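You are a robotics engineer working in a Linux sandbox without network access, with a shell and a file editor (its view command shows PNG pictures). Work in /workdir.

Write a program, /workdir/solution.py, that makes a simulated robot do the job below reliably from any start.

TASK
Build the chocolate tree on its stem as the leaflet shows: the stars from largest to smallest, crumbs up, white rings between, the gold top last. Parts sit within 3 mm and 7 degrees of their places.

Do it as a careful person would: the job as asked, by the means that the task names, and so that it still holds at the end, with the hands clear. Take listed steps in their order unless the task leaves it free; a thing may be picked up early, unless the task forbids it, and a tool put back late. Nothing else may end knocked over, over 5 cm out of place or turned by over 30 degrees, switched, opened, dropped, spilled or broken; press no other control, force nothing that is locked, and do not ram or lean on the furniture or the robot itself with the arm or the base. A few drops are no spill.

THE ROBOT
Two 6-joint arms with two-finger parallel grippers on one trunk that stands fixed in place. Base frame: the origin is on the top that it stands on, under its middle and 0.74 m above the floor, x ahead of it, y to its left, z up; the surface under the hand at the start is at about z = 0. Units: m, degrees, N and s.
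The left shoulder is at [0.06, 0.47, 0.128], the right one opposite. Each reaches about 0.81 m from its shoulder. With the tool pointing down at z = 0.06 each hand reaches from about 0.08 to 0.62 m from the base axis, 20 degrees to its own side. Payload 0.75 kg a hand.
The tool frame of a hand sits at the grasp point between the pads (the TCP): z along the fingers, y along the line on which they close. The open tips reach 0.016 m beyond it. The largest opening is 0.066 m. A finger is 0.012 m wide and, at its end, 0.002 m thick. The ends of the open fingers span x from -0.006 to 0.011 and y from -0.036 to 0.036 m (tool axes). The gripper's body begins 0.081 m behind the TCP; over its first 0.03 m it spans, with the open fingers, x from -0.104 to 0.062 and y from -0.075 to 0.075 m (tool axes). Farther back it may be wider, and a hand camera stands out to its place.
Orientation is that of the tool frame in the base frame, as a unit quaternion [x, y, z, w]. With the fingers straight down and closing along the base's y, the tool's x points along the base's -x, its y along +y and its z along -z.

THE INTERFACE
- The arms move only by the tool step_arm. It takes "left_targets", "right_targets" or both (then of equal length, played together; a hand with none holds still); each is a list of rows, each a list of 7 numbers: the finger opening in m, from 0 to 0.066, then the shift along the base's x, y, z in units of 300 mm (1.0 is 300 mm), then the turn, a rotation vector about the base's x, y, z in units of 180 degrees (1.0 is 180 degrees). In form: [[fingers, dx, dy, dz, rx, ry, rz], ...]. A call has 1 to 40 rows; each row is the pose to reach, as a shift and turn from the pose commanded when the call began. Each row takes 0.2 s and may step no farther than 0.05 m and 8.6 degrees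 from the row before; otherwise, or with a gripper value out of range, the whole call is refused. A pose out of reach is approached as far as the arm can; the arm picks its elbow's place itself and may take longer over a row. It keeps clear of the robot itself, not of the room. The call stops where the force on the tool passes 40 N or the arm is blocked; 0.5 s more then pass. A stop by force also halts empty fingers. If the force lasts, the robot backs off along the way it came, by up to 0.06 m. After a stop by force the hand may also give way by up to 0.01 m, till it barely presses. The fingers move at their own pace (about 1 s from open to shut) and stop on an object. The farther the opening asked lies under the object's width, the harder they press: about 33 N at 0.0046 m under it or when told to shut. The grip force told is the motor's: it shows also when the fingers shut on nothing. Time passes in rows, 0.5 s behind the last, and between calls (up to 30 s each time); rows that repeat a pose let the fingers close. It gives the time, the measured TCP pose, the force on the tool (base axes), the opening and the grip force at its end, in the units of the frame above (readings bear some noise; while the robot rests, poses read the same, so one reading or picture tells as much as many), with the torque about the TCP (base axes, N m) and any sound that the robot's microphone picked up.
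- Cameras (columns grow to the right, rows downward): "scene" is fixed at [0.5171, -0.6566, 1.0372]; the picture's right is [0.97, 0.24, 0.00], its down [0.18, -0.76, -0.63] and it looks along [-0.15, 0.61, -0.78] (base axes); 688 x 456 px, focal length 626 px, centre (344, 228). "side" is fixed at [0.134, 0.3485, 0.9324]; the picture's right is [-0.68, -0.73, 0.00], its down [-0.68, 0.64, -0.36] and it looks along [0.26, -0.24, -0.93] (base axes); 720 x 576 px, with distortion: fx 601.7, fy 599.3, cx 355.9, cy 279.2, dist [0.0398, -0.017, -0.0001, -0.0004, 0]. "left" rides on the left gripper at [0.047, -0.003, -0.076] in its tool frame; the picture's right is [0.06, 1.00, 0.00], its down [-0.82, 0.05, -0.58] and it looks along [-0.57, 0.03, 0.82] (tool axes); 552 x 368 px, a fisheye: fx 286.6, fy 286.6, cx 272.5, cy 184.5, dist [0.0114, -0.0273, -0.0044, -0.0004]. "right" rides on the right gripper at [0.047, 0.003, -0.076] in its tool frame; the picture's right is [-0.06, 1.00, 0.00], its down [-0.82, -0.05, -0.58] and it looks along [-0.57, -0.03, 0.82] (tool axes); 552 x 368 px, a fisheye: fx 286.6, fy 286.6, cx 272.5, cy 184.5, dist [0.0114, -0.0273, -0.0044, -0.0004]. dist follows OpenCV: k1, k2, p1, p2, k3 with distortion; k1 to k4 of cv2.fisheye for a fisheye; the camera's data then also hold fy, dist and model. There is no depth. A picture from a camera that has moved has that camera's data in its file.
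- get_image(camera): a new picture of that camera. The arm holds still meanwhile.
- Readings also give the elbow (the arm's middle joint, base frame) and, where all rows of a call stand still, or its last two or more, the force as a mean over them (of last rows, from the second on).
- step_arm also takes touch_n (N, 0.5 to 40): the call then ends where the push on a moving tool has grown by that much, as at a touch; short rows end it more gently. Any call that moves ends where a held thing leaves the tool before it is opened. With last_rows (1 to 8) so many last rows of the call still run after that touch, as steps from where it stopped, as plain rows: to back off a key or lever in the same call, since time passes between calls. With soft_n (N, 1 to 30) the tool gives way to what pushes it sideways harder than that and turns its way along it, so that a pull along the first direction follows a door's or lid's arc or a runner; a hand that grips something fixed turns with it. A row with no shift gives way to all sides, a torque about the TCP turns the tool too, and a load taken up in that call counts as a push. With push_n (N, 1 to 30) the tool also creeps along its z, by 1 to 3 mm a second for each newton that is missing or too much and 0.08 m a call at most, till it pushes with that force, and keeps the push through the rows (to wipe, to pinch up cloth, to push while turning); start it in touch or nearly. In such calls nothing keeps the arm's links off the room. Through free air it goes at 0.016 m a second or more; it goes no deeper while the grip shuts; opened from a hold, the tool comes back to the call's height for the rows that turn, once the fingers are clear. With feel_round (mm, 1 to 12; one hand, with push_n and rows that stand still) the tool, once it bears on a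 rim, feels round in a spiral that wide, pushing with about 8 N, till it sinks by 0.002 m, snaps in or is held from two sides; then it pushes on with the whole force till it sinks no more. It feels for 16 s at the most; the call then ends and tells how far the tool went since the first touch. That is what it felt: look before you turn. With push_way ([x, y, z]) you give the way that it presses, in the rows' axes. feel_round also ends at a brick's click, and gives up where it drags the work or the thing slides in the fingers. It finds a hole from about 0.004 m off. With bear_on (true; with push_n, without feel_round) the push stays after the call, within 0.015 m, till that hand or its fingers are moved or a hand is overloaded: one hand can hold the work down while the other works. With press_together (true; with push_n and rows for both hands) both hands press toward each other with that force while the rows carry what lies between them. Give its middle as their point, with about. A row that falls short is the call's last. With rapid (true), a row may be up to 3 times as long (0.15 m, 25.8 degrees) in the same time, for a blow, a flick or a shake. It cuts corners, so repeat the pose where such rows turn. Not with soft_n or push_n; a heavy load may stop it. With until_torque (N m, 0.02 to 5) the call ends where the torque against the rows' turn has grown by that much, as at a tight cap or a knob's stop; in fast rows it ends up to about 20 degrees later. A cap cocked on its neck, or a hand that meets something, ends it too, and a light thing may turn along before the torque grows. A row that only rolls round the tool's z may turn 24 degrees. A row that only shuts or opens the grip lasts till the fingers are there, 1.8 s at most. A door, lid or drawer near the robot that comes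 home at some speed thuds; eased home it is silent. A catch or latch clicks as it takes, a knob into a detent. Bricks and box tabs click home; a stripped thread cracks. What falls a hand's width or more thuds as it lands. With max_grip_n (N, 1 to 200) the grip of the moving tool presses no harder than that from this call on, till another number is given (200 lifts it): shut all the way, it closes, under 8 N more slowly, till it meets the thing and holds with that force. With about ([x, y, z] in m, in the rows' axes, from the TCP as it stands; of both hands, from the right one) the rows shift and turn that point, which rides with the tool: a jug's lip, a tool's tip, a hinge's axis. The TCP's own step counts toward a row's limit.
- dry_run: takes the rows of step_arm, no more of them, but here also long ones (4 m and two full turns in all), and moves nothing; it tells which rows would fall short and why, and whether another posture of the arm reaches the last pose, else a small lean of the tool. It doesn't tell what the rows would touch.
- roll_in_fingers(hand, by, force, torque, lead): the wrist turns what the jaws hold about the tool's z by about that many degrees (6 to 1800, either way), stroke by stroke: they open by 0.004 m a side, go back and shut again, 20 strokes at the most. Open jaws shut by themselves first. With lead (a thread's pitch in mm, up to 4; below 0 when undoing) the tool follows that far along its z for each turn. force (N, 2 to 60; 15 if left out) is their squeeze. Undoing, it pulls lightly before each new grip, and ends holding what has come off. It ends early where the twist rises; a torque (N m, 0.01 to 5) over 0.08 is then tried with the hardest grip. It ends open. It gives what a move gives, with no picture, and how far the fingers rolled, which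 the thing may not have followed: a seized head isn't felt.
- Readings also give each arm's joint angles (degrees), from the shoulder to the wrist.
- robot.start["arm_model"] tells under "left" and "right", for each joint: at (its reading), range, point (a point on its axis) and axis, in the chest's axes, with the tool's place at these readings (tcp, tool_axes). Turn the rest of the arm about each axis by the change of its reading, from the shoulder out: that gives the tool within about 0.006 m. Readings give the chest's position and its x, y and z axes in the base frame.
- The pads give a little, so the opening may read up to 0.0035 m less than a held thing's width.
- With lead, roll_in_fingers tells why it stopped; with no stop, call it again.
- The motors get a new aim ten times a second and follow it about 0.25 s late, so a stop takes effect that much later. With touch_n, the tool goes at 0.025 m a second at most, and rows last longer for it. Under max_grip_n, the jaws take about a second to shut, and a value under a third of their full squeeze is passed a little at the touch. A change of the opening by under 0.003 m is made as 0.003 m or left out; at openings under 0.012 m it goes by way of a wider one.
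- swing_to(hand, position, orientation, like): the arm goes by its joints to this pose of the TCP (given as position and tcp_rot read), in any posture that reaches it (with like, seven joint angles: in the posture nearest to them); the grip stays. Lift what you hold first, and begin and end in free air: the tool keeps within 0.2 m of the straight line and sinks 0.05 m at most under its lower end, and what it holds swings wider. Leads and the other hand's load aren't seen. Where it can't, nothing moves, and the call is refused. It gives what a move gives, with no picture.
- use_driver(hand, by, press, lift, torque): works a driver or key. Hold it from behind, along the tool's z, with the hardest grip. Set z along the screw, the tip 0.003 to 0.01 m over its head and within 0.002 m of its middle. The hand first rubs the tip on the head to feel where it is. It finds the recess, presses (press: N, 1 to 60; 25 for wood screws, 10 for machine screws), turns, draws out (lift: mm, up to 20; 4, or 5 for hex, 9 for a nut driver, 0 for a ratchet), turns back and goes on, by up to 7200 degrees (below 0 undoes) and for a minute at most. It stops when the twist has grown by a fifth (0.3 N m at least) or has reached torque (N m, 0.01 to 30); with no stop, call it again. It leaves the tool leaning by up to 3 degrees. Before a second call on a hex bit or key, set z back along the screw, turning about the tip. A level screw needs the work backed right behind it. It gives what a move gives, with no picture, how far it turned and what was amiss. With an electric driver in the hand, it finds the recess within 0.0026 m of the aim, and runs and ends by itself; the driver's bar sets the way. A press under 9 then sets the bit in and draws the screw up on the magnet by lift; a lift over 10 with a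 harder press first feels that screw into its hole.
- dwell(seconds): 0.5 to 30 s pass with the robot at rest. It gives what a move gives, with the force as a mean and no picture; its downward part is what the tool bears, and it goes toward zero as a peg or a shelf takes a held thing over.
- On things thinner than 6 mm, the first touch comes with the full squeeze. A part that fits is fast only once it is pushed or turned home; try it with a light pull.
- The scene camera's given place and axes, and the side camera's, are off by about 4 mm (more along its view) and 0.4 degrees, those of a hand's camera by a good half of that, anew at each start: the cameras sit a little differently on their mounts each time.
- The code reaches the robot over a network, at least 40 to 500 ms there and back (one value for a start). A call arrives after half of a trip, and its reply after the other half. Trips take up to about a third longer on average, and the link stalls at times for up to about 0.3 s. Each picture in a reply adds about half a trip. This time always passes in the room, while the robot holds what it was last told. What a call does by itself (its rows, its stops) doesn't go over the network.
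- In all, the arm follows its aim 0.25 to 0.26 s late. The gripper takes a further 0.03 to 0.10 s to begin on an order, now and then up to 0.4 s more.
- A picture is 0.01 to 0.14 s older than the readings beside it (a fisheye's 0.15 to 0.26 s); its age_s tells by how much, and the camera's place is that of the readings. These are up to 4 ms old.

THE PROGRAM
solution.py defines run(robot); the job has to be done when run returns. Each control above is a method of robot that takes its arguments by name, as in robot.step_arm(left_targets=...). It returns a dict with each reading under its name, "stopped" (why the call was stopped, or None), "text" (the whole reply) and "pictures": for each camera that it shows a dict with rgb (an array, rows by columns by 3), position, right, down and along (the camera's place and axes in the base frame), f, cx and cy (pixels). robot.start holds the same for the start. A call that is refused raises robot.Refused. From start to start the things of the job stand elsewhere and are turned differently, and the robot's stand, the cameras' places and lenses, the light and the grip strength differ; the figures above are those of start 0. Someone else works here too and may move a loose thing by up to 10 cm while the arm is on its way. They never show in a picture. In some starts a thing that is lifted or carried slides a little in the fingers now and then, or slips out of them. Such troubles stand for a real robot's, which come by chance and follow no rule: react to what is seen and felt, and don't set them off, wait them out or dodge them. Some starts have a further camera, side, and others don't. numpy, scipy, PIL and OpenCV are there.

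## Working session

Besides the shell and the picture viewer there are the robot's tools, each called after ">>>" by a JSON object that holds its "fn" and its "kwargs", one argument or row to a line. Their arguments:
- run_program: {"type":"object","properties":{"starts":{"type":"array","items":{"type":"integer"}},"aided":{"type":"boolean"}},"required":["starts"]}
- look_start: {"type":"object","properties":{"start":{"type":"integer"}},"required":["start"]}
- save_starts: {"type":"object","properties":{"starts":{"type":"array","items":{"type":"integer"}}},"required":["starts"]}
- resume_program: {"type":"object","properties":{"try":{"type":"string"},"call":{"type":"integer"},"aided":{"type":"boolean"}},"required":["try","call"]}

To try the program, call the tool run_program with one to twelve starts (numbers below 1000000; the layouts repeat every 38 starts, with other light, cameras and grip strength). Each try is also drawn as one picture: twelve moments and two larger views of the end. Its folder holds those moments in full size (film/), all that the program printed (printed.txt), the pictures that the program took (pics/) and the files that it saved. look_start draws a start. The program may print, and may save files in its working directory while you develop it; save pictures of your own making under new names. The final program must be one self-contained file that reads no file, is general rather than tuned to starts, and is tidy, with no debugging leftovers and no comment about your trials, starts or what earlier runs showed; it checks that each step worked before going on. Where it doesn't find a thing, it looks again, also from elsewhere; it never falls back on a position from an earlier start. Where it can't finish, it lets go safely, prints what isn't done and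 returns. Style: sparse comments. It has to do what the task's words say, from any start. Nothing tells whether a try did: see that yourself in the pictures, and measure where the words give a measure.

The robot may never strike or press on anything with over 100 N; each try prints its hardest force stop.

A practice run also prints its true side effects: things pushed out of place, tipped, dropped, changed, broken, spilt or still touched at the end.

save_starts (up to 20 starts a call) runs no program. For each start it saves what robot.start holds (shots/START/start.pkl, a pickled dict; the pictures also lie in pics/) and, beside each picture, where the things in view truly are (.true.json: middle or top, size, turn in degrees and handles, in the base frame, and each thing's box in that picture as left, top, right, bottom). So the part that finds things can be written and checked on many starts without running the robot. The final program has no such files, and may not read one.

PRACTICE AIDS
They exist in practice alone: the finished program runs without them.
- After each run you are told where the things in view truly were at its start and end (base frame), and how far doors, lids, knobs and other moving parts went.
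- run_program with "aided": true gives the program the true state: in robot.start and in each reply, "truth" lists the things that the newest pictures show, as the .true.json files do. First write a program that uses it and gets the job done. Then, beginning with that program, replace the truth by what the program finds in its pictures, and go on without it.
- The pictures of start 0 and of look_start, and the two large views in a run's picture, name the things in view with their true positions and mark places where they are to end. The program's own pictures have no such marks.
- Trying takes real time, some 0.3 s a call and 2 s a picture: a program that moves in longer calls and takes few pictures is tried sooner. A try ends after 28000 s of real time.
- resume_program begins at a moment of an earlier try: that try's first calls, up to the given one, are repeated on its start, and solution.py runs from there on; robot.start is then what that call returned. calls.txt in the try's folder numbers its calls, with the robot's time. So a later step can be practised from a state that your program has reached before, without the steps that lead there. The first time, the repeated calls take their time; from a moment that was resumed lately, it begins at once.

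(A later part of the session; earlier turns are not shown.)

View /workdir/dev/v.jpg

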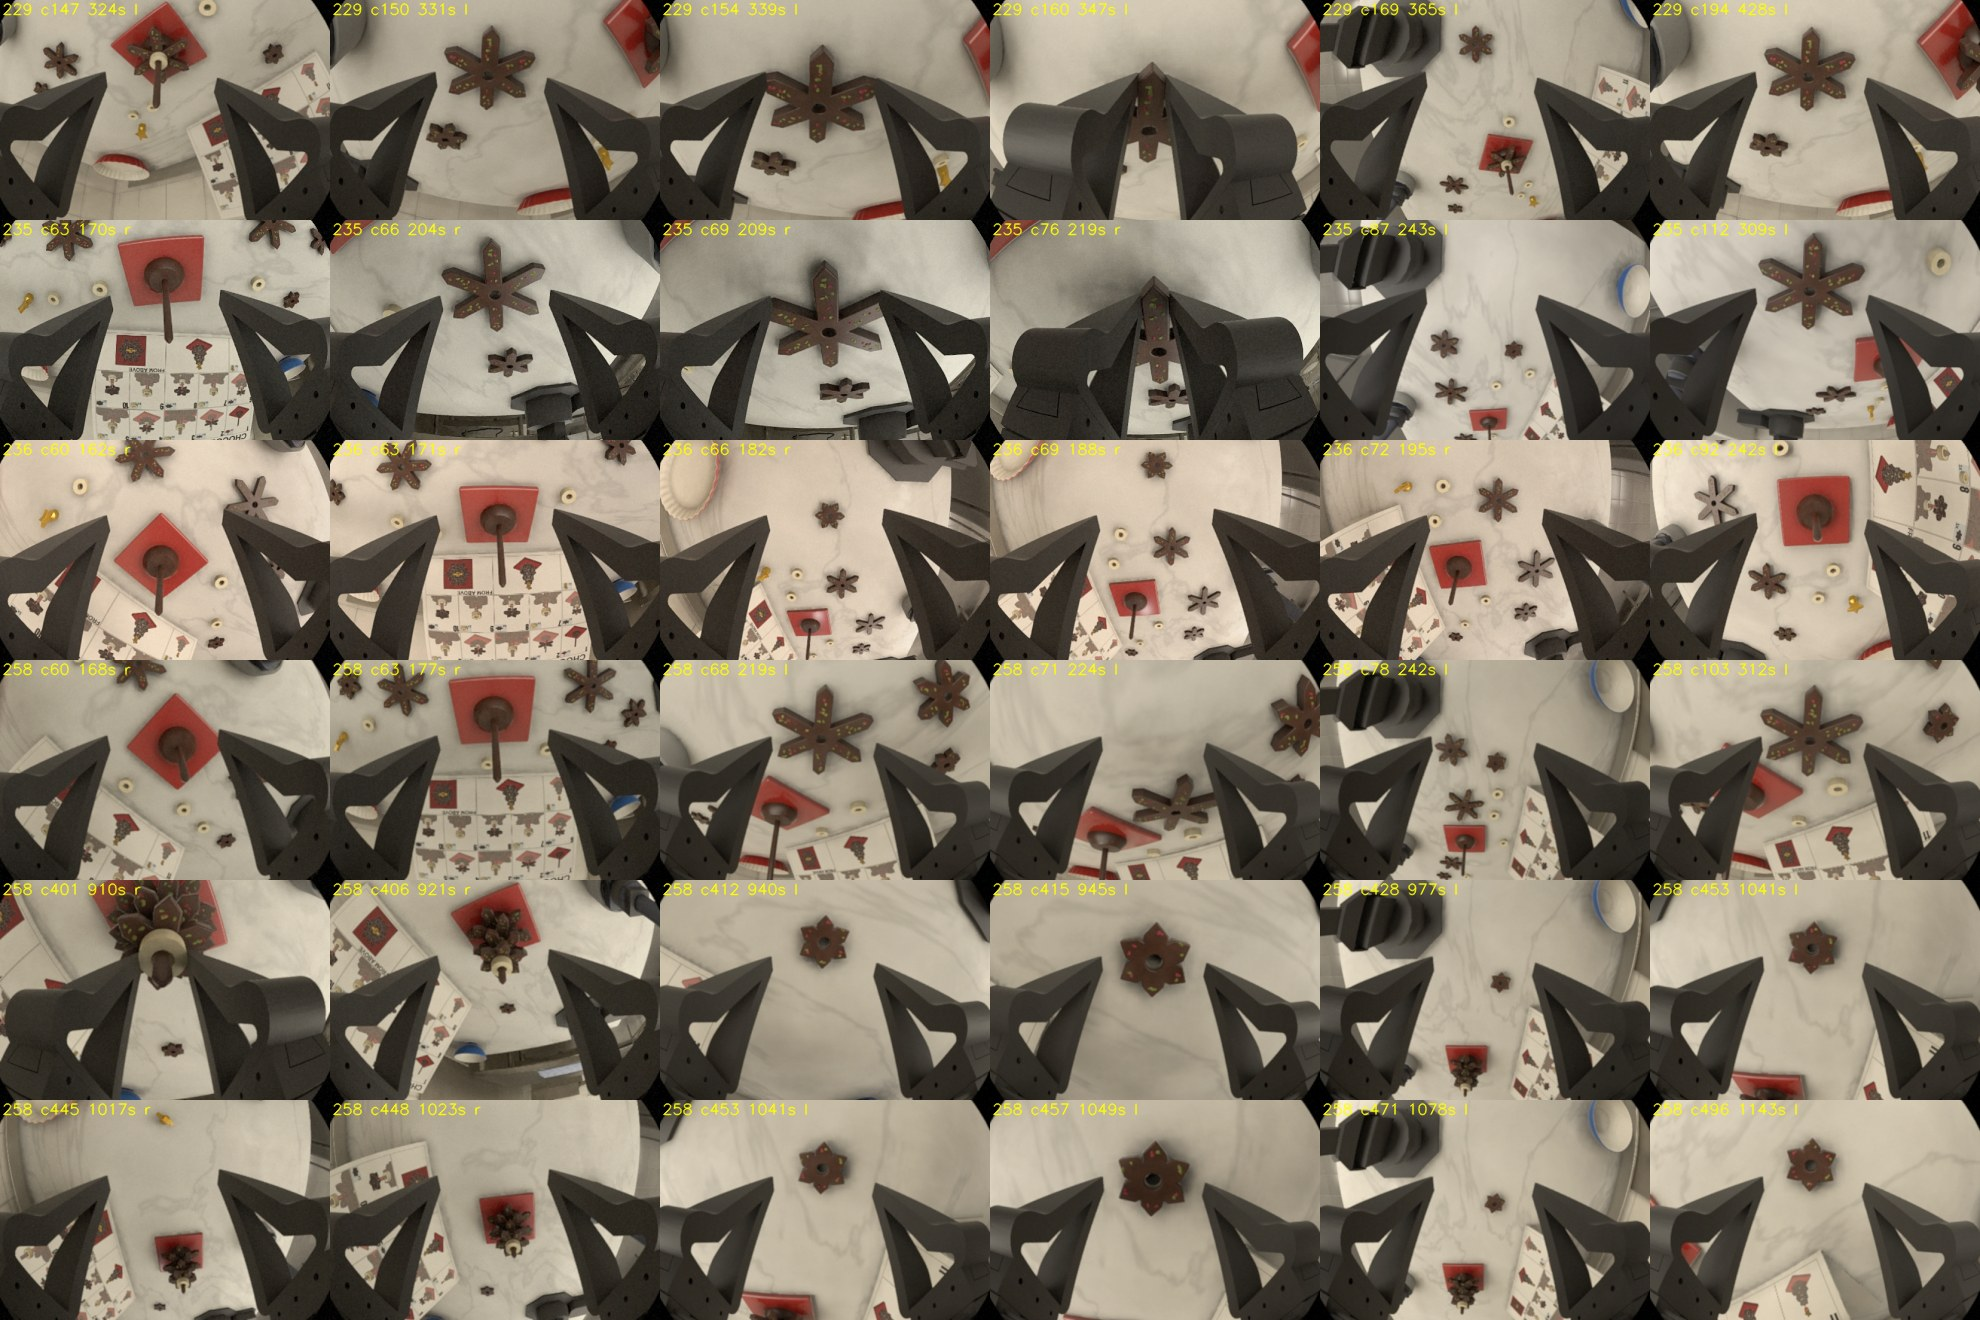

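```bash
cd /workdir/runs; head -3 037_start229/calls.txt; echo 229; sed -n 152,172p 037_start229/calls.txt | cut -c1-200; echo 235; sed -n 68,90p 037_start235/calls.txt | cut -c1-200; echo 258; sed -n 410,430p 037_start258/calls.txt | cut -c1-200;  sed -n 452,473p 037_start258/calls.txt | cut -c1-200; sed -n 1175,1290p ../solution.py
```

```text
1 5.8 s step_arm
2 8.2 s step_arm
3 14.0 s step_arm
229
152 335.8 s step_arm
153 339.0 s step_arm
154 339.1 s get_image
155 340.6 s step_arm
156 342.2 s step_arm
157 343.4 s step_arm
158 344.7 s step_arm
159 346.6 s step_arm
160 346.7 s get_image
161 349.0 s step_arm
162 350.4 s step_arm
163 353.0 s step_arm
164 354.4 s step_arm
165 356.1 s step_arm
166 357.1 s step_arm
167 361.9 s step_arm
168 364.6 s step_arm
169 364.7 s get_image
170 367.4 s step_arm
171 370.0 s step_arm
172 370.1 s get_image
235
68 208.8 s step_arm
69 209.1 s get_image
70 210.9 s step_arm
71 212.7 s step_arm
72 214.1 s step_arm
73 215.5 s step_arm
74 217.2 s step_arm
75 219.2 s step_arm
76 219.4 s get_image
77 222.0 s step_arm
78 223.7 s step_arm
79 224.9 s step_arm
80 226.4 s step_arm
81 228.8 s step_arm
82 230.4 s step_arm
83 235.4 s step_arm
84 238.1 s step_arm
85 240.3 s step_arm
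86 242.8 s step_arm
87 243.1 s get_image
88 246.0 s step_arm
89 248.8 s step_arm
90 249.0 s get_image
258
410 937.1 s step_arm
411 939.9 s step_arm
412 940.3 s get_image
413 942.2 s step_arm
414 944.9 s step_arm
415 945.4 s get_image
416 946.9 s step_arm
417 948.6 s step_arm
418 950.1 s step_arm
419 951.8 s step_arm
420 954.7 s step_arm
421 956.8 s step_arm
422 961.7 s step_arm
423 963.1 s step_arm
424 965.1 s step_arm
425 966.4 s step_arm
426 973.3 s step_arm
427 976.2 s step_arm
428 976.6 s get_image
429 979.9 s step_arm
430 982.8 s step_arm
452 1040.4 s step_arm
453 1040.8 s get_image
454 1042.9 s step_arm
455 1045.5 s step_arm
456 1048.2 s step_arm
457 1048.6 s get_image
458 1050.0 s step_arm
459 1052.0 s step_arm
460 1053.5 s step_arm
461 1055.0 s step_arm
462 1057.3 s step_arm
463 1059.6 s step_arm
464 1061.8 s step_arm
465 1066.8 s step_arm
466 1068.1 s step_arm
467 1070.0 s step_arm
468 1071.3 s step_arm
469 1074.6 s step_arm
470 1077.5 s step_arm
471 1077.9 s get_image
472 1081.2 s step_arm
473 1084.0 s step_arm
                spots.append((far + 2 * max(0, .05 - room) + max(0, .15 - apart(shift(x, y), self.tree.pose)), x, y))
        chosen = []
        for _, x, y in sorted(spots):
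            if all(apart(shift(x, y), other) > .05 for other in chosen):
                chosen.append(shift(x, y))
        return [T @ turn(z=sum(arm.bearing(T) for arm in self.arms) / 2 + 90 * DEG) for T in chosen]

    def relay_plans(self, thing, kind):
        """An arm sets the thing down, right way up, where it can be taken to the stem with more ease."""
        obstacles = self.obstacles(thing)
        for spot in self.free_spots(kind, obstacles)[:16 if thing.kind.fallen else 4]:
            plan = self.best_plan(thing, obstacles, spot)
            if np.isfinite(plan.cost):
                plan.cost += self.best_plan(Thing(kind, spot), obstacles).cost + 2.5
                yield plan

    def plan(self, kind):
        things = [thing for thing in self.loose if thing.kind.name == kind.name]
        if not things:
            raise Trouble(f'the {kind.name} is nowhere to be seen')
        best = cheapest(self.best_plan(thing, self.obstacles(thing)) for thing in things)
        if best.cost > 2.5:
            best = cheapest([best, *(plan for thing in things for plan in self.relay_plans(thing, kind))])
        if not np.isfinite(best.cost):
            raise Trouble(f'the {kind.name} is out of reach')
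        return best

    # ---- picking up and putting down

    def take_hold(self, plan, frame, others):
        arm, kind, grip = plan.arm, plan.thing.kind, plan.grip
        hover = shift(*frame[:3, 2] * (kind.height - grip.pinch[2] + .010))
        lean = 3 if lean_of(frame) > 3 * DEG else .3
        arm.move(shift(z=.015) @ hover @ frame @ plan.grasp)
        for attempt in range(5):
            arm.settle(hover @ frame @ plan.grasp, 2)
            fit = arm.look().fit(kind.pieces, frame, spread(4, 4, 3, lean, lean, 4 if kind.period else .01), 12, others)
            if fit.score < .5:
                raise Trouble(f'the {kind.name} is no longer in its place')
            frame = fit.pose
            off = gap(arm.tool, hover @ frame @ plan.grasp)
            if abs(off[2]) > .012:
                raise Trouble(f'the hand does not get down to the {kind.name}')
            if norm(off[:2]) < .0012 + .0003 * attempt and norm(off[3:]) < (1.2 + lean) * DEG:
                break
        arm.set_jaws(grip.opening)
        if not arm.sink(FINGERTIP, apply(frame, np.array(grip.pinch)), .001):
            raise Trouble(f'the hand does not get down to the {kind.name}')
        arm.held, arm.grip = Thing(kind, inv(arm.tool) @ frame), grip
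        arm.set_jaws(0.0)
        if not arm.holds():
            raise Trouble(f'the fingers did not close on the {kind.name}')

    def pick(self, plan):
        """False if a close look calls for a new plan."""
        arm, thing = plan.arm, plan.thing
        self.use(arm)
        arm.jaws, self.aim = OPEN, thing.pose @ turn(z=plan.pick_turn) @ plan.grasp
        self.travel(arm, shift(z=.07) @ self.aim)
        if not self.look_closely(arm, thing):
            return False
        beside = self.tree_pieces() if apart(thing.pose, self.tree.pose) < STAND.radius + thing.kind.radius else []
        self.take_hold(plan, thing.pose @ turn(z=plan.pick_turn), beside + feet_under(thing.kind, thing.pose))
        self.loose.remove(thing)
        self.tries = 0
        arm.move(shift(z=.04) @ arm.tool, pace=.012)
        self.see_held(arm, arm.look(), spread(2, 2, 1, 1, 1, 3))
        return True

    def see_held(self, arm, view, sigma, others=()):
        """Follows the held part, which may have slid or swung between the fingers. False if it has lost track."""
        if not arm.holds():
            raise Trouble(f'the {arm.held.kind.name} slipped out of the fingers')
        pinch, former = shift(*arm.grip.pinch), view.tool @ arm.held.pose
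        pieces, guess = moved(inv(pinch), arm.held.kind.pieces), former @ pinch
        fit = view.fit(pieces, guess, sigma, 8, others)
        if fit.score < .75:
            changes = SLIDES if fit.score > .45 else SLIDES + SWINGS
            best = max((view.fit(pieces, guess @ T, spread(4, .5, 3, .5, 6, .5), 14, others) for T in changes),
                       key=lambda other: other.score)
            # Distance shows too faintly to believe in a slide along the line of sight.
            believable = (norm(gap(former, best.pose @ inv(pinch))[:3]) < .002
                          or view.drift(pieces, guess, best.pose, others) > 2)
            if believable and best.score > max(.7, fit.score + .15) and best.points > .6 * fit.points:
                fit = best
        if fit.score > .55:
            arm.held.pose = inv(view.tool) @ fit.pose @ inv(pinch)
        return fit.score > .4

    def put_down(self, arm, release):
        part = arm.held
        self.aim = release @ inv(part.pose)
        self.travel(arm, shift(z=.025) @ self.aim)
        if not part.kind.fallen:
            self.see_held(arm, arm.look(), FIRM)
        arm.sink(part.pose[:3, 3], release[:3, 3], .0015)
        T = arm.tool @ part.pose
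        if T[2, 3] > release[2, 3] + .012:
            raise Trouble(f'the {part.kind.name} does not get down to the table')
        place = apply(arm.tool, FINGERTIP) if part.kind.fallen else T[:3, 3]
        arm.let_go(OPEN if part.kind.fallen else None)
        self.loose.append(Thing(self.wanted()[0], flat(*place[:2], yaw_of(T))))
        arm.move(shift(z=.05) @ arm.tool, pace=.01)

    def set_aside(self, arm):
        """Sets the held part down level or, if it has swung too far for that, as it hangs."""
        part, obstacles = arm.held, self.obstacles()
        for kind in (part.kind, replace(part.kind, fallen=True)):
            options = [self.onto_table(arm, kind, arm.grip, inv(part.pose), spot, obstacles)
                       for spot in self.free_spots(kind, obstacles)[:16]]
            cost, release = min(options, key=lambda option: option[0], default=(np.inf, None))
            if np.isfinite(cost):
                part.kind = kind
                return self.put_down(arm, release)
        raise Trouble(f'there is no room to set the {part.kind.name} down')
```

```bash
cd /workdir; sed -n 690,890p solution.py
```

```text
        self.jaws = OPEN
        self.held = None    # a thing, posed in the tool frame
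        self.grip = None
        self.take(robot.start)
        picture = robot.start['pictures'][name]
        camera = framed(picture['position'], [picture[key] for key in ('right', 'down', 'along')])
        self.mount = inv(self.reading) @ camera

    def take(self, reply):
        rotation = Rotation.from_quat(reply[self.name + '_tcp_rot']).as_matrix()
        self.reading = pose(reply[self.name + '_position'], rotation)
        self.opening = reply[self.name + '_gripper_width']
        self.push = reply[self.name + '_force'][2]
        self.joints = np.radians(reply[self.name + '_joint angles'])[JOINTS]
        self.joints = self.solve(self.reading, self.joints)

    @property
    def tool(self):
        return self.chain(self.joints + self.offsets)[0]

    def chain(self, joints):
        """The tool's pose and its Jacobian."""
        T, axes, pivots = np.eye(4), [], []
        for axis, pivot, angle in zip(self.axes, self.pivots, joints - self.zero):
            axes.append(T[:3, :3] @ axis)
            pivots.append(apply(T, pivot))
            link = turn(*axis * angle)
            link[:3, 3] = pivot - link[:3, :3] @ pivot
            T = T @ link
        T = T @ self.tool_at_zero
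        return T, np.c_[np.cross(axes, T[:3, 3] - pivots), axes].T

    def bearing(self, T):
        return np.arctan2(*(T[:3, 3] - self.pivots[0])[1::-1])

    def solve(self, T, joints=None):
        """Joint angles that bring the tool as near to T as they can."""
        if joints is None:
            swing = self.bearing(T) - self.bearing(self.tool_at_zero)
            roll = self.heading_of(T) - self.heading_of(self.tool_at_zero) - swing
            joints = self.zero + (swing * self.axes[0, 2], 0, 0, 0, 0, roll * self.axes[5, 2])
        for _ in range(25):
            reached, jacobian = self.chain(joints)
            step = np.linalg.solve(jacobian.T @ jacobian + 1e-5 * np.eye(6), jacobian.T @ gap(reached, T))
            joints = np.clip(joints + step / max(1, abs(step).max() / .4), *self.limits.T)
            if abs(step).max() < 1e-4:
                break
        return joints

    def heading_of(self, T):
        return self.bearing(T) + wrap(yaw_of(T) - self.bearing(T))

    def wrist(self, T):
        return apply(T @ inv(self.tool_at_zero), self.pivots[4])

    def forearm(self, T):
        upper_arm = self.chain(np.r_[self.solve(T)[:2], self.zero[2:]])[0] @ inv(self.tool_at_zero)
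        return np.linspace(apply(upper_arm, self.pivots[2]), self.wrist(T), 12)

    def outline(self):
        """Points on the hand and on what it holds, in the tool frame."""
        return np.vstack([gripper_points(OPEN), *([corners_of(self.held.pieces())] if self.held else [])])

    def strain(self, T):
        """How awkward the pose is for this arm; infinite if it is out of reach."""
        joints = self.solve(T)
        room = np.minimum(joints - self.offsets - self.limits[:, 0], self.limits[:, 1] - joints + self.offsets)
        if norm(gap(self.chain(joints)[0], T)) > .002 or room.min() < 4 * DEG or joints[2] < 28 * DEG:
            return np.inf
        _, _, elbow, _, pitch, roll = joints / DEG
        return (roll / 90) ** 2 + (max(0, 55 - elbow) / 12) ** 2 + (max(0, 35 - pitch) / 10) ** 2

    def way(self, a, b, pace):
        """Poses from a to b, easing in and out; the wrist turns the way that keeps it in range."""
        start, swing = self.heading_of(a), self.heading_of(b) - self.heading_of(a)
        unswung = turn(z=-start) @ a
        lean = rotvec(turn(z=-start - swing) @ b @ inv(unswung))
        count = int(max(norm(b[:3, 3] - a[:3, 3]) / pace, (abs(swing) + norm(lean)) / (5 * DEG))) + 2
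        return [pose(a[:3, 3] + t * (b - a)[:3, 3], (turn(z=start + t * swing) @ turn(*t * lean) @ unswung)[:3, :3])
                for t in .5 - .5 * np.cos(np.pi * np.arange(1, count + 1) / count)]

    def play_rows(self, rows):
        try:
            reply = self.robot.step_arm(**{self.name + '_targets': np.array(rows, float).tolist()})
        except self.robot.Refused as refusal:
            raise Trouble(f'the {self.name} arm refused a move: {refusal}')
        self.take(reply)
        if reply['stopped']:
            raise Trouble(f'the {self.name} arm stopped: {reply["stopped"]}')

    def follow(self, waypoints, pace):
        """Goes through the given joint readings, in straight lines."""
        path = [self.reading]
        for joints in waypoints:
            path += self.way(path[-1], self.chain(joints)[0], pace)
        path.append(path[-1])
        for k in range(0, len(path) - 1, 30):
            self.play_rows([[self.jaws, *gap(path[k], T) / np.repeat((.3, np.pi), 3)] for T in path[k + 1:k + 31]])

    def joints_for(self, T):
        return self.solve(self.within_reach(T)) - self.offsets

    def move(self, *goals, pace=.028):
        self.follow([self.joints_for(T) for T in goals], pace)

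    def settle(self, T, tries=1):
        """Comes to T with every joint turning as it does on the way down, so that its play is taken up."""
        joints = self.joints_for(T)
        down = np.linalg.solve(self.chain(joints)[1], (0, 0, -.010, 0, 0, 0))
        down[:3] = abs(down[:3])
        run_up = np.where(down > -.03 * DEG, 1, -1) * np.clip(abs(down), PLAY, 6 * DEG)
        for _ in range(tries):
            self.follow([joints - run_up, joints], .008)
            off = gap(self.tool, T)
            if norm(off[:2]) < .001 and abs(off[2]) < .0025:
                break

    def sink(self, point, goal, within):
        """Lowers a point that rides with the tool to the goal in short steps. False if something holds it up."""
        owed = 0.0
        for _ in range(12):
            before = apply(self.tool, point)
            step = goal - before
            if step[2] > -within or owed > (.005 if step[2] > -.003 else .014):
                break
            step[2] = max(-.015, step[2] * (.8 if step[2] < -.003 else 1))
            self.move(shift(*step) @ self.tool, pace=.006)
            owed += apply(self.tool, point)[2] - before[2] - step[2]
            if self.push > CONTACT:
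                break
        arrived = apply(self.tool, point)[2] < goal[2] + within + .002
        if owed > .012 or self.push > CONTACT:
            self.move(shift(z=max(.002, owed - .006)) @ self.tool, pace=.006)
        return arrived

    def within_reach(self, T):
        """T, drawn in toward the shoulder if the arm would be near straight."""
        wrist = self.wrist(T) - self.pivots[1]
        longest = .975 * (norm(self.pivots[2] - self.pivots[1]) + norm(self.pivots[4] - self.pivots[2]))
        most = np.sqrt(max(longest ** 2 - wrist[2] ** 2, 0))
        return shift(*wrist[:2] * min(0, most / norm(wrist[:2]) - 1)) @ T

    def lifted(self, T, height):
        """The pose above T with the hand and its load at least this high."""
        rise = height - apply(T, self.outline())[:, 2].min()
        return self.within_reach(shift(z=rise) @ T) if rise > 0 else T

    def set_jaws(self, opening):
        self.jaws = opening
        self.play_rows([[opening, 0, 0, 0, 0, 0, 0]] * 2)

    def holds(self):
        return self.held is not None and .6 * self.grip.width < self.opening < self.grip.width + .008

    def let_go(self, opening=None):
        self.held = None
        self.set_jaws(opening or min(OPEN, self.grip.opening + .002))

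    def look(self):
        picture = self.robot.get_image(camera=self.name)['pictures'][self.name]
        return View(picture, self.tool, self.mount, self.opening, self.joints)

    def load(self, view):
        return moved(view.tool, self.held.pieces()) if self.held else []

    def watching(self, point, heading, tilt, height):
        """The pose, with the fingertips at this height, that shows the point clear of the fingers."""
        T = hand((0, 0, height), heading, tilt * DEG)
        eye, ray = (T @ self.mount)[:3, 3], T[:3, :3] @ (-.34, 0, .94)
        return shift(*(point - eye - ray * (point[2] - eye[2]) / ray[2])) @ T


def calibrate(sightings):
    """Finds the joints' offsets from sightings (arm, view, the tree's pose in it).

    Returns the tree's pose and whether all sightings agree on it.
    """
    arms = list(dict.fromkeys(arm for arm, _, _ in sightings))
    seen = [(arms.index(arm), view.joints, inv(view.tool) @ T) for arm, view, T in sightings]

    def misses(x):
        offsets = x[3:].reshape(-1, 6)
        gaps = [gap(arms[k].chain(joints + offsets[k])[0], flat(*x[:3]) @ inv(T)) for k, joints, T in seen]
        return np.r_[(gaps / spread(2, 2, 2, .4, .4, .5)).ravel(), (offsets / DEG / (2, 2, 2, 5, 5, 5)).ravel()]

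    first = np.median([(*T[:2, 3], yaw_of(T)) for _, _, T in sightings], axis=0)
    x = least_squares(misses, np.r_[first, np.zeros(6 * len(arms))], loss='soft_l1', x_scale=.01).x
    x = least_squares(misses, x, loss='cauchy', f_scale=2, x_scale=.01).x
    for arm, offsets in zip(arms, x[3:].reshape(-1, 6)):
        arm.offsets = offsets
    return flat(*x[:3]), abs(misses(x)[:6 * len(seen)]).max() < 6


# ---------------------------------------------------------------- the job

PALM = -.066    # in the tool frame; the stem's tip must stay short of it
FIRM = spread(.5, .3, .3, .3, .3, .5)
SLIDES = [shift(x=6 * MM), shift(x=-6 * MM), shift(z=-4 * MM), *(turn(y=swing * DEG) for swing in (-12, 0, 12))]
SWINGS = [turn(y=swing * DEG) for swing in (-48, -36, -24, 24)]
PATIENCE = 14   # steps spent on one part at most
ROUND_THE_STEM = ((-45, -10, .22), (0, 10, .18), (45, -10, .22), (45, 15, .17), (0, -12, .2), (-45, 15, .17))
```

```bash
cd /workdir; cmp solution.py dev/final_037.py && cat > solution.py <<'E'
def run(robot):
    print(robot.start.get('stopped'))
    print(robot.start['text'][:1500])
E
```

```text
(no output)
```

>>> {"fn": "resume_program", "kwargs": {
  "try": "037_start258",
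  "call": 420
}}

```text
start 258: the program ran to its end; ended at 955 s after 0 calls; force stops 0; side effects: none; picture: runs/038_start258/film.png
truly, at the start (base frame, m): chocolate tree stem middle [0.226, 0.04, 0.073], turned -87.0 degrees; largest chocolate star middle [0.155, 0.201, 0.006], turned 15.0 degrees; white chocolate ring middle [0.309, 0.152, 0.006], turned -150.0 degrees; large chocolate star middle [0.173, -0.109, 0.006], turned 178.0 degrees; white chocolate ring middle [0.352, 0.031, 0.006], turned 127.0 degrees; medium chocolate star middle [0.19, 0.34, 0.006], turned 163.0 degrees; white chocolate ring middle [0.311, 0.226, 0.006], turned -98.0 degrees; small chocolate star middle [0.13, -0.221, 0.006], turned 113.0 degrees; white chocolate ring middle [0.228, -0.206, 0.006], turned -120.0 degrees; smallest chocolate star middle [0.299, 0.314, 0.006], turned 85.0 degrees; gold tree top middle [0.248, -0.307, 0.026], turned 139.0 degrees; tree leaflet middle [0.489, 0.045, 0.133], turned -88.0 degrees; pie dish middle [0.51, -0.48, 0.023], turned -90.0 degrees
truly, at the end (base frame, m): chocolate tree stem middle [0.225, 0.04, 0.073], turned -87.0 degrees; largest chocolate star middle [0.225, 0.041, 0.036], turned -26.0 degrees; white chocolate ring middle [0.225, 0.041, 0.07], turned -139.0 degrees; large chocolate star middle [0.225, 0.04, 0.059], turned -177.0 degrees; white chocolate ring middle [0.225, 0.041, 0.093], turned -140.0 degrees; medium chocolate star middle [0.225, 0.041, 0.081], turned -147.0 degrees; white chocolate ring middle [0.225, 0.04, 0.047], turned -108.0 degrees; small chocolate star middle [0.225, 0.04, 0.104], turned 123.0 degrees; white chocolate ring middle [0.225, 0.04, 0.116], turned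 -91.0 degrees; smallest chocolate star middle [0.303, 0.315, 0.006], turned 87.0 degrees; gold tree top middle [0.248, -0.307, 0.026], turned 139.0 degrees; tree leaflet middle [0.489, 0.045, 0.133], turned -88.0 degrees; cereal bowl middle [0.56, 0.56, 0.034], turned -90.0 degrees; pie dish middle [0.51, -0.48, 0.023], turned -90.0 degrees
stopped in row 6 (left hand): the held thing left the tool; the commanded pose is now the measured one
time_s: 954.7
left_position: [0.3003, 0.3162, 0.0509]
left_tcp_rot: [-0.212, 0.974, -0.016, -0.076]
left_force: [1.2, -0.8, -0.6]
left_torque: [0.14, 0.05, -0.08]
left_gripper_width: 0.0
left_grip_force: 19.1
left_joint angles: [27.8, 0.6, 0.0, 126.0, 8.2, 59.2, 47.8]
left_elbow: [0.115, 0.4411, 0.4271]
right_position: [0.2449, -0.3548, 0.2962]
right_tcp_rot: [-0.684, 0.725, -0.054, -0.063]
right_force: [0.6, 0.3, 0.0]
right_torque: [0.04, -0.16, 0.05]
right_gripper_width: 0.0659
right_grip_force: 0.2
right_joint angles: [38.2, -21.3, 0.0, 99.0, -7.3, 108.8, -50.5]
right_elbow: [0.018, -0.503, 0.429]
left joints allow a turn about the tool's z of: [220.0, -120.0]
chest position: [0.0001, 0.0001, 0.128]
chest axes: [[1.0, 0.0, 0.0], [0.0, 1.0, 0.0], [0.0, 0.0, 1.0]]
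stopped in row 6 (left hand): the held thing left the tool; the commanded pose is now the measured one
```

>>> {"fn": "resume_program", "kwargs": {
  "try": "037_start229",
  "call": 161
}}

```text
start 229: the program ran to its end; ended at 349 s after 0 calls; force stops 0; side effects: none; picture: runs/039_start229/film.png
truly, at the start (base frame, m): chocolate tree stem middle [0.337, 0.15, 0.073], turned -98.0 degrees; largest chocolate star middle [0.248, 0.311, 0.006], turned -90.0 degrees; white chocolate ring middle [0.332, 0.263, 0.006], turned -107.0 degrees; large chocolate star middle [0.196, -0.012, 0.006], turned -68.0 degrees; white chocolate ring middle [0.437, 0.022, 0.006], turned -54.0 degrees; medium chocolate star middle [0.239, 0.445, 0.006], turned -87.0 degrees; white chocolate ring middle [0.36, 0.341, 0.006], turned 68.0 degrees; small chocolate star middle [0.184, -0.144, 0.006], turned 89.0 degrees; white chocolate ring middle [0.425, -0.042, 0.006], turned -85.0 degrees; smallest chocolate star middle [0.497, 0.321, 0.006], turned -9.0 degrees; gold tree top middle [0.478, -0.069, 0.026], turned -168.0 degrees; tree leaflet middle [0.661, 0.229, 0.133], turned -89.0 degrees
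truly, at the end (base frame, m): chocolate tree stem middle [0.337, 0.15, 0.073], turned -98.0 degrees; largest chocolate star middle [0.337, 0.15, 0.036], turned -98.0 degrees; white chocolate ring middle [0.332, 0.263, 0.006], turned -107.0 degrees; large chocolate star middle [0.187, 0.009, 0.006], turned -68.0 degrees; white chocolate ring middle [0.437, 0.022, 0.006], turned -54.0 degrees; medium chocolate star middle [0.239, 0.445, 0.006], turned -87.0 degrees; white chocolate ring middle [0.337, 0.15, 0.047], turned 48.0 degrees; small chocolate star middle [0.184, -0.144, 0.006], turned 89.0 degrees; white chocolate ring middle [0.425, -0.042, 0.006], turned -85.0 degrees; smallest chocolate star middle [0.497, 0.321, 0.006], turned -9.0 degrees; gold tree top middle [0.478, -0.069, 0.026], turned -168.0 degrees
stopped in row 6 (left hand): the held thing left the tool; the commanded pose is now the measured one
time_s: 349.0
left_position: [0.1768, 0.0201, 0.1733]
left_tcp_rot: [0.54, 0.837, -0.073, 0.051]
left_force: [-0.4, 0.3, -0.9]
left_torque: [-0.25, -0.16, 0.03]
left_gripper_width: 0.0
left_grip_force: 25.8
left_joint angles: [74.4, 14.4, 0.0, 82.2, 2.5, 73.5, 8.2]
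left_elbow: [0.0961, 0.3431, 0.4037]
right_position: [0.2568, -0.3523, 0.2976]
right_tcp_rot: [0.714, -0.694, 0.082, 0.043]
right_force: [0.1, -0.3, -0.2]
right_torque: [-0.02, -0.01, 0.01]
right_gripper_width: 0.066
right_grip_force: 0.1
right_joint angles: [39.5, -21.1, 0.0, 98.8, -10.4, 106.1, -54.7]
right_elbow: [0.0189, -0.5041, 0.429]
left joints allow a turn about the tool's z of: [180.0, -160.0]
chest position: [0.0001, -0.0001, 0.1282]
chest axes: [[1.0, 0.0, 0.0], [0.0, 1.0, 0.0], [0.0, 0.0, 1.0]]
stopped in row 6 (left hand): the held thing left the tool; the commanded pose is now the measured one
```

>>> {"fn": "resume_program", "kwargs": {
  "try": "037_start235",
  "call": 77
}}

```text
start 235: the program ran to its end; ended at 222 s after 0 calls; force stops 0; side effects: none; picture: runs/040_start235/film.png
truly, at the start (base frame, m): chocolate tree stem middle [0.308, -0.062, 0.073], turned -82.0 degrees; largest chocolate star middle [0.182, 0.103, 0.006], turned -91.0 degrees; white chocolate ring middle [0.313, 0.12, 0.006], turned 19.0 degrees; large chocolate star middle [0.223, -0.215, 0.006], turned -66.0 degrees; white chocolate ring middle [0.337, -0.177, 0.006], turned -114.0 degrees; medium chocolate star middle [0.167, 0.249, 0.006], turned -36.0 degrees; white chocolate ring middle [0.405, 0.168, 0.006], turned -98.0 degrees; small chocolate star middle [0.171, -0.367, 0.006], turned -17.0 degrees; white chocolate ring middle [0.353, -0.286, 0.006], turned 59.0 degrees; smallest chocolate star middle [0.345, 0.243, 0.006], turned -27.0 degrees; gold tree top middle [0.345, -0.358, 0.026], turned -78.0 degrees; tree leaflet middle [0.565, -0.017, 0.133], turned -94.0 degrees
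truly, at the end (base frame, m): chocolate tree stem middle [0.308, -0.062, 0.073], turned -82.0 degrees; largest chocolate star middle [0.177, 0.079, 0.006], turned -96.0 degrees; white chocolate ring middle [0.313, 0.12, 0.006], turned 19.0 degrees; large chocolate star middle [0.223, -0.215, 0.006], turned -66.0 degrees; white chocolate ring middle [0.337, -0.177, 0.006], turned -114.0 degrees; medium chocolate star middle [0.167, 0.249, 0.006], turned -36.0 degrees; white chocolate ring middle [0.405, 0.168, 0.006], turned -98.0 degrees; small chocolate star middle [0.171, -0.367, 0.006], turned -17.0 degrees; white chocolate ring middle [0.353, -0.286, 0.006], turned 59.0 degrees; smallest chocolate star middle [0.345, 0.243, 0.006], turned -27.0 degrees; gold tree top middle [0.345, -0.358, 0.026], turned -78.0 degrees; tree leaflet middle [0.565, -0.017, 0.133], turned -94.0 degrees
stopped in row 7 (right hand): the held thing left the tool; the commanded pose is now the measured one
time_s: 222.0
left_position: [0.2477, 0.4397, 0.2944]
left_tcp_rot: [0.715, 0.691, 0.068, -0.079]
left_force: [0.4, -0.1, 0.6]
left_torque: [0.0, -0.01, 0.02]
left_gripper_width: 0.0659
left_grip_force: 0.1
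left_joint angles: [20.7, -28.1, 0.0, 104.8, -11.5, 107.9, -74.4]
left_elbow: [-0.0231, 0.5011, 0.421]
right_position: [0.1777, 0.0625, 0.2061]
right_tcp_rot: [-0.692, 0.711, 0.1, 0.068]
right_force: [3.2, 7.7, 5.2]
right_torque: [-0.35, 0.08, 0.03]
right_gripper_width: 0.0
right_grip_force: 25.6
right_joint angles: [75.4, 30.8, 0.0, 50.6, 5.8, 86.0, -12.8]
right_elbow: [0.1121, -0.2719, 0.355]
right joints allow a turn about the tool's z of: [180.0, -160.0]
chest position: [0.0001, -0.0001, 0.1281]
chest axes: [[1.0, 0.0, 0.0], [0.0, 1.0, 0.0], [0.0, 0.0, 1.0]]
stopped in row 7 (right hand): the held thing left the tool; the commanded pose is now the measured one
```

```bash
cd /workdir; cp dev/final_037.py solution.py; md5sum solution.py; for d in $(ls -dt runs/* | head -3); do echo "== $d"; cat $d/printed.txt; done
```

```text
b7adb097df1b58b93fa2b9806731e2d0  solution.py
== runs/040_start235
stopped in row 7 (right hand): the held thing left the tool; the commanded pose is now the measured one
time_s: 222.0
left_position: [0.2477, 0.4397, 0.2944]
left_tcp_rot: [0.715, 0.691, 0.068, -0.079]
left_force: [0.4, -0.1, 0.6]
left_torque: [0.0, -0.01, 0.02]
left_gripper_width: 0.0659
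left_grip_force: 0.1
left_joint angles: [20.7, -28.1, 0.0, 104.8, -11.5, 107.9, -74.4]
left_elbow: [-0.0231, 0.5011, 0.421]
right_position: [0.1777, 0.0625, 0.2061]
right_tcp_rot: [-0.692, 0.711, 0.1, 0.068]
right_force: [3.2, 7.7, 5.2]
right_torque: [-0.35, 0.08, 0.03]
right_gripper_width: 0.0
right_grip_force: 25.6
right_joint angles: [75.4, 30.8, 0.0, 50.6, 5.8, 86.0, -12.8]
right_elbow: [0.1121, -0.2719, 0.355]
right joints allow a turn about the tool's z of: [180.0, -160.0]
chest position: [0.0001, -0.0001, 0.1281]
chest axes: [[1.0, 0.0, 0.0], [0.0, 1.0, 0.0], [0.0, 0.0, 1.0]]
stopped in row 7 (right hand): the held thing left the tool; the commanded pose is now the measured one
== runs/039_start229
stopped in row 6 (left hand): the held thing left the tool; the commanded pose is now the measured one
time_s: 349.0
left_position: [0.1768, 0.0201, 0.1733]
left_tcp_rot: [0.54, 0.837, -0.073, 0.051]
left_force: [-0.4, 0.3, -0.9]
left_torque: [-0.25, -0.16, 0.03]
left_gripper_width: 0.0
left_grip_force: 25.8
left_joint angles: [74.4, 14.4, 0.0, 82.2, 2.5, 73.5, 8.2]
left_elbow: [0.0961, 0.3431, 0.4037]
right_position: [0.2568, -0.3523, 0.2976]
right_tcp_rot: [0.714, -0.694, 0.082, 0.043]
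right_force: [0.1, -0.3, -0.2]
right_torque: [-0.02, -0.01, 0.01]
right_gripper_width: 0.066
right_grip_force: 0.1
right_joint angles: [39.5, -21.1, 0.0, 98.8, -10.4, 106.1, -54.7]
right_elbow: [0.0189, -0.5041, 0.429]
left joints allow a turn about the tool's z of: [180.0, -160.0]
chest position: [0.0001, -0.0001, 0.1282]
chest axes: [[1.0, 0.0, 0.0], [0.0, 1.0, 0.0], [0.0, 0.0, 1.0]]
stopped in row 6 (left hand): the held thing left the tool; the commanded pose is now the measured one
== runs/038_start258
stopped in row 6 (left hand): the held thing left the tool; the commanded pose is now the measured one
time_s: 954.7
left_position: [0.3003, 0.3162, 0.0509]
left_tcp_rot: [-0.212, 0.974, -0.016, -0.076]
left_force: [1.2, -0.8, -0.6]
left_torque: [0.14, 0.05, -0.08]
left_gripper_width: 0.0
left_grip_force: 19.1
left_joint angles: [27.8, 0.6, 0.0, 126.0, 8.2, 59.2, 47.8]
left_elbow: [0.115, 0.4411, 0.4271]
right_position: [0.2449, -0.3548, 0.2962]
right_tcp_rot: [-0.684, 0.725, -0.054, -0.063]
right_force: [0.6, 0.3, 0.0]
right_torque: [0.04, -0.16, 0.05]
right_gripper_width: 0.0659
right_grip_force: 0.2
right_joint angles: [38.2, -21.3, 0.0, 99.0, -7.3, 108.8, -50.5]
right_elbow: [0.018, -0.503, 0.429]
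left joints allow a turn about the tool's z of: [220.0, -120.0]
chest position: [0.0001, 0.0001, 0.128]
chest axes: [[1.0, 0.0, 0.0], [0.0, 1.0, 0.0], [0.0, 0.0, 1.0]]
stopped in row 6 (left hand): the held thing left the tool; the commanded pose is now the measured one
```

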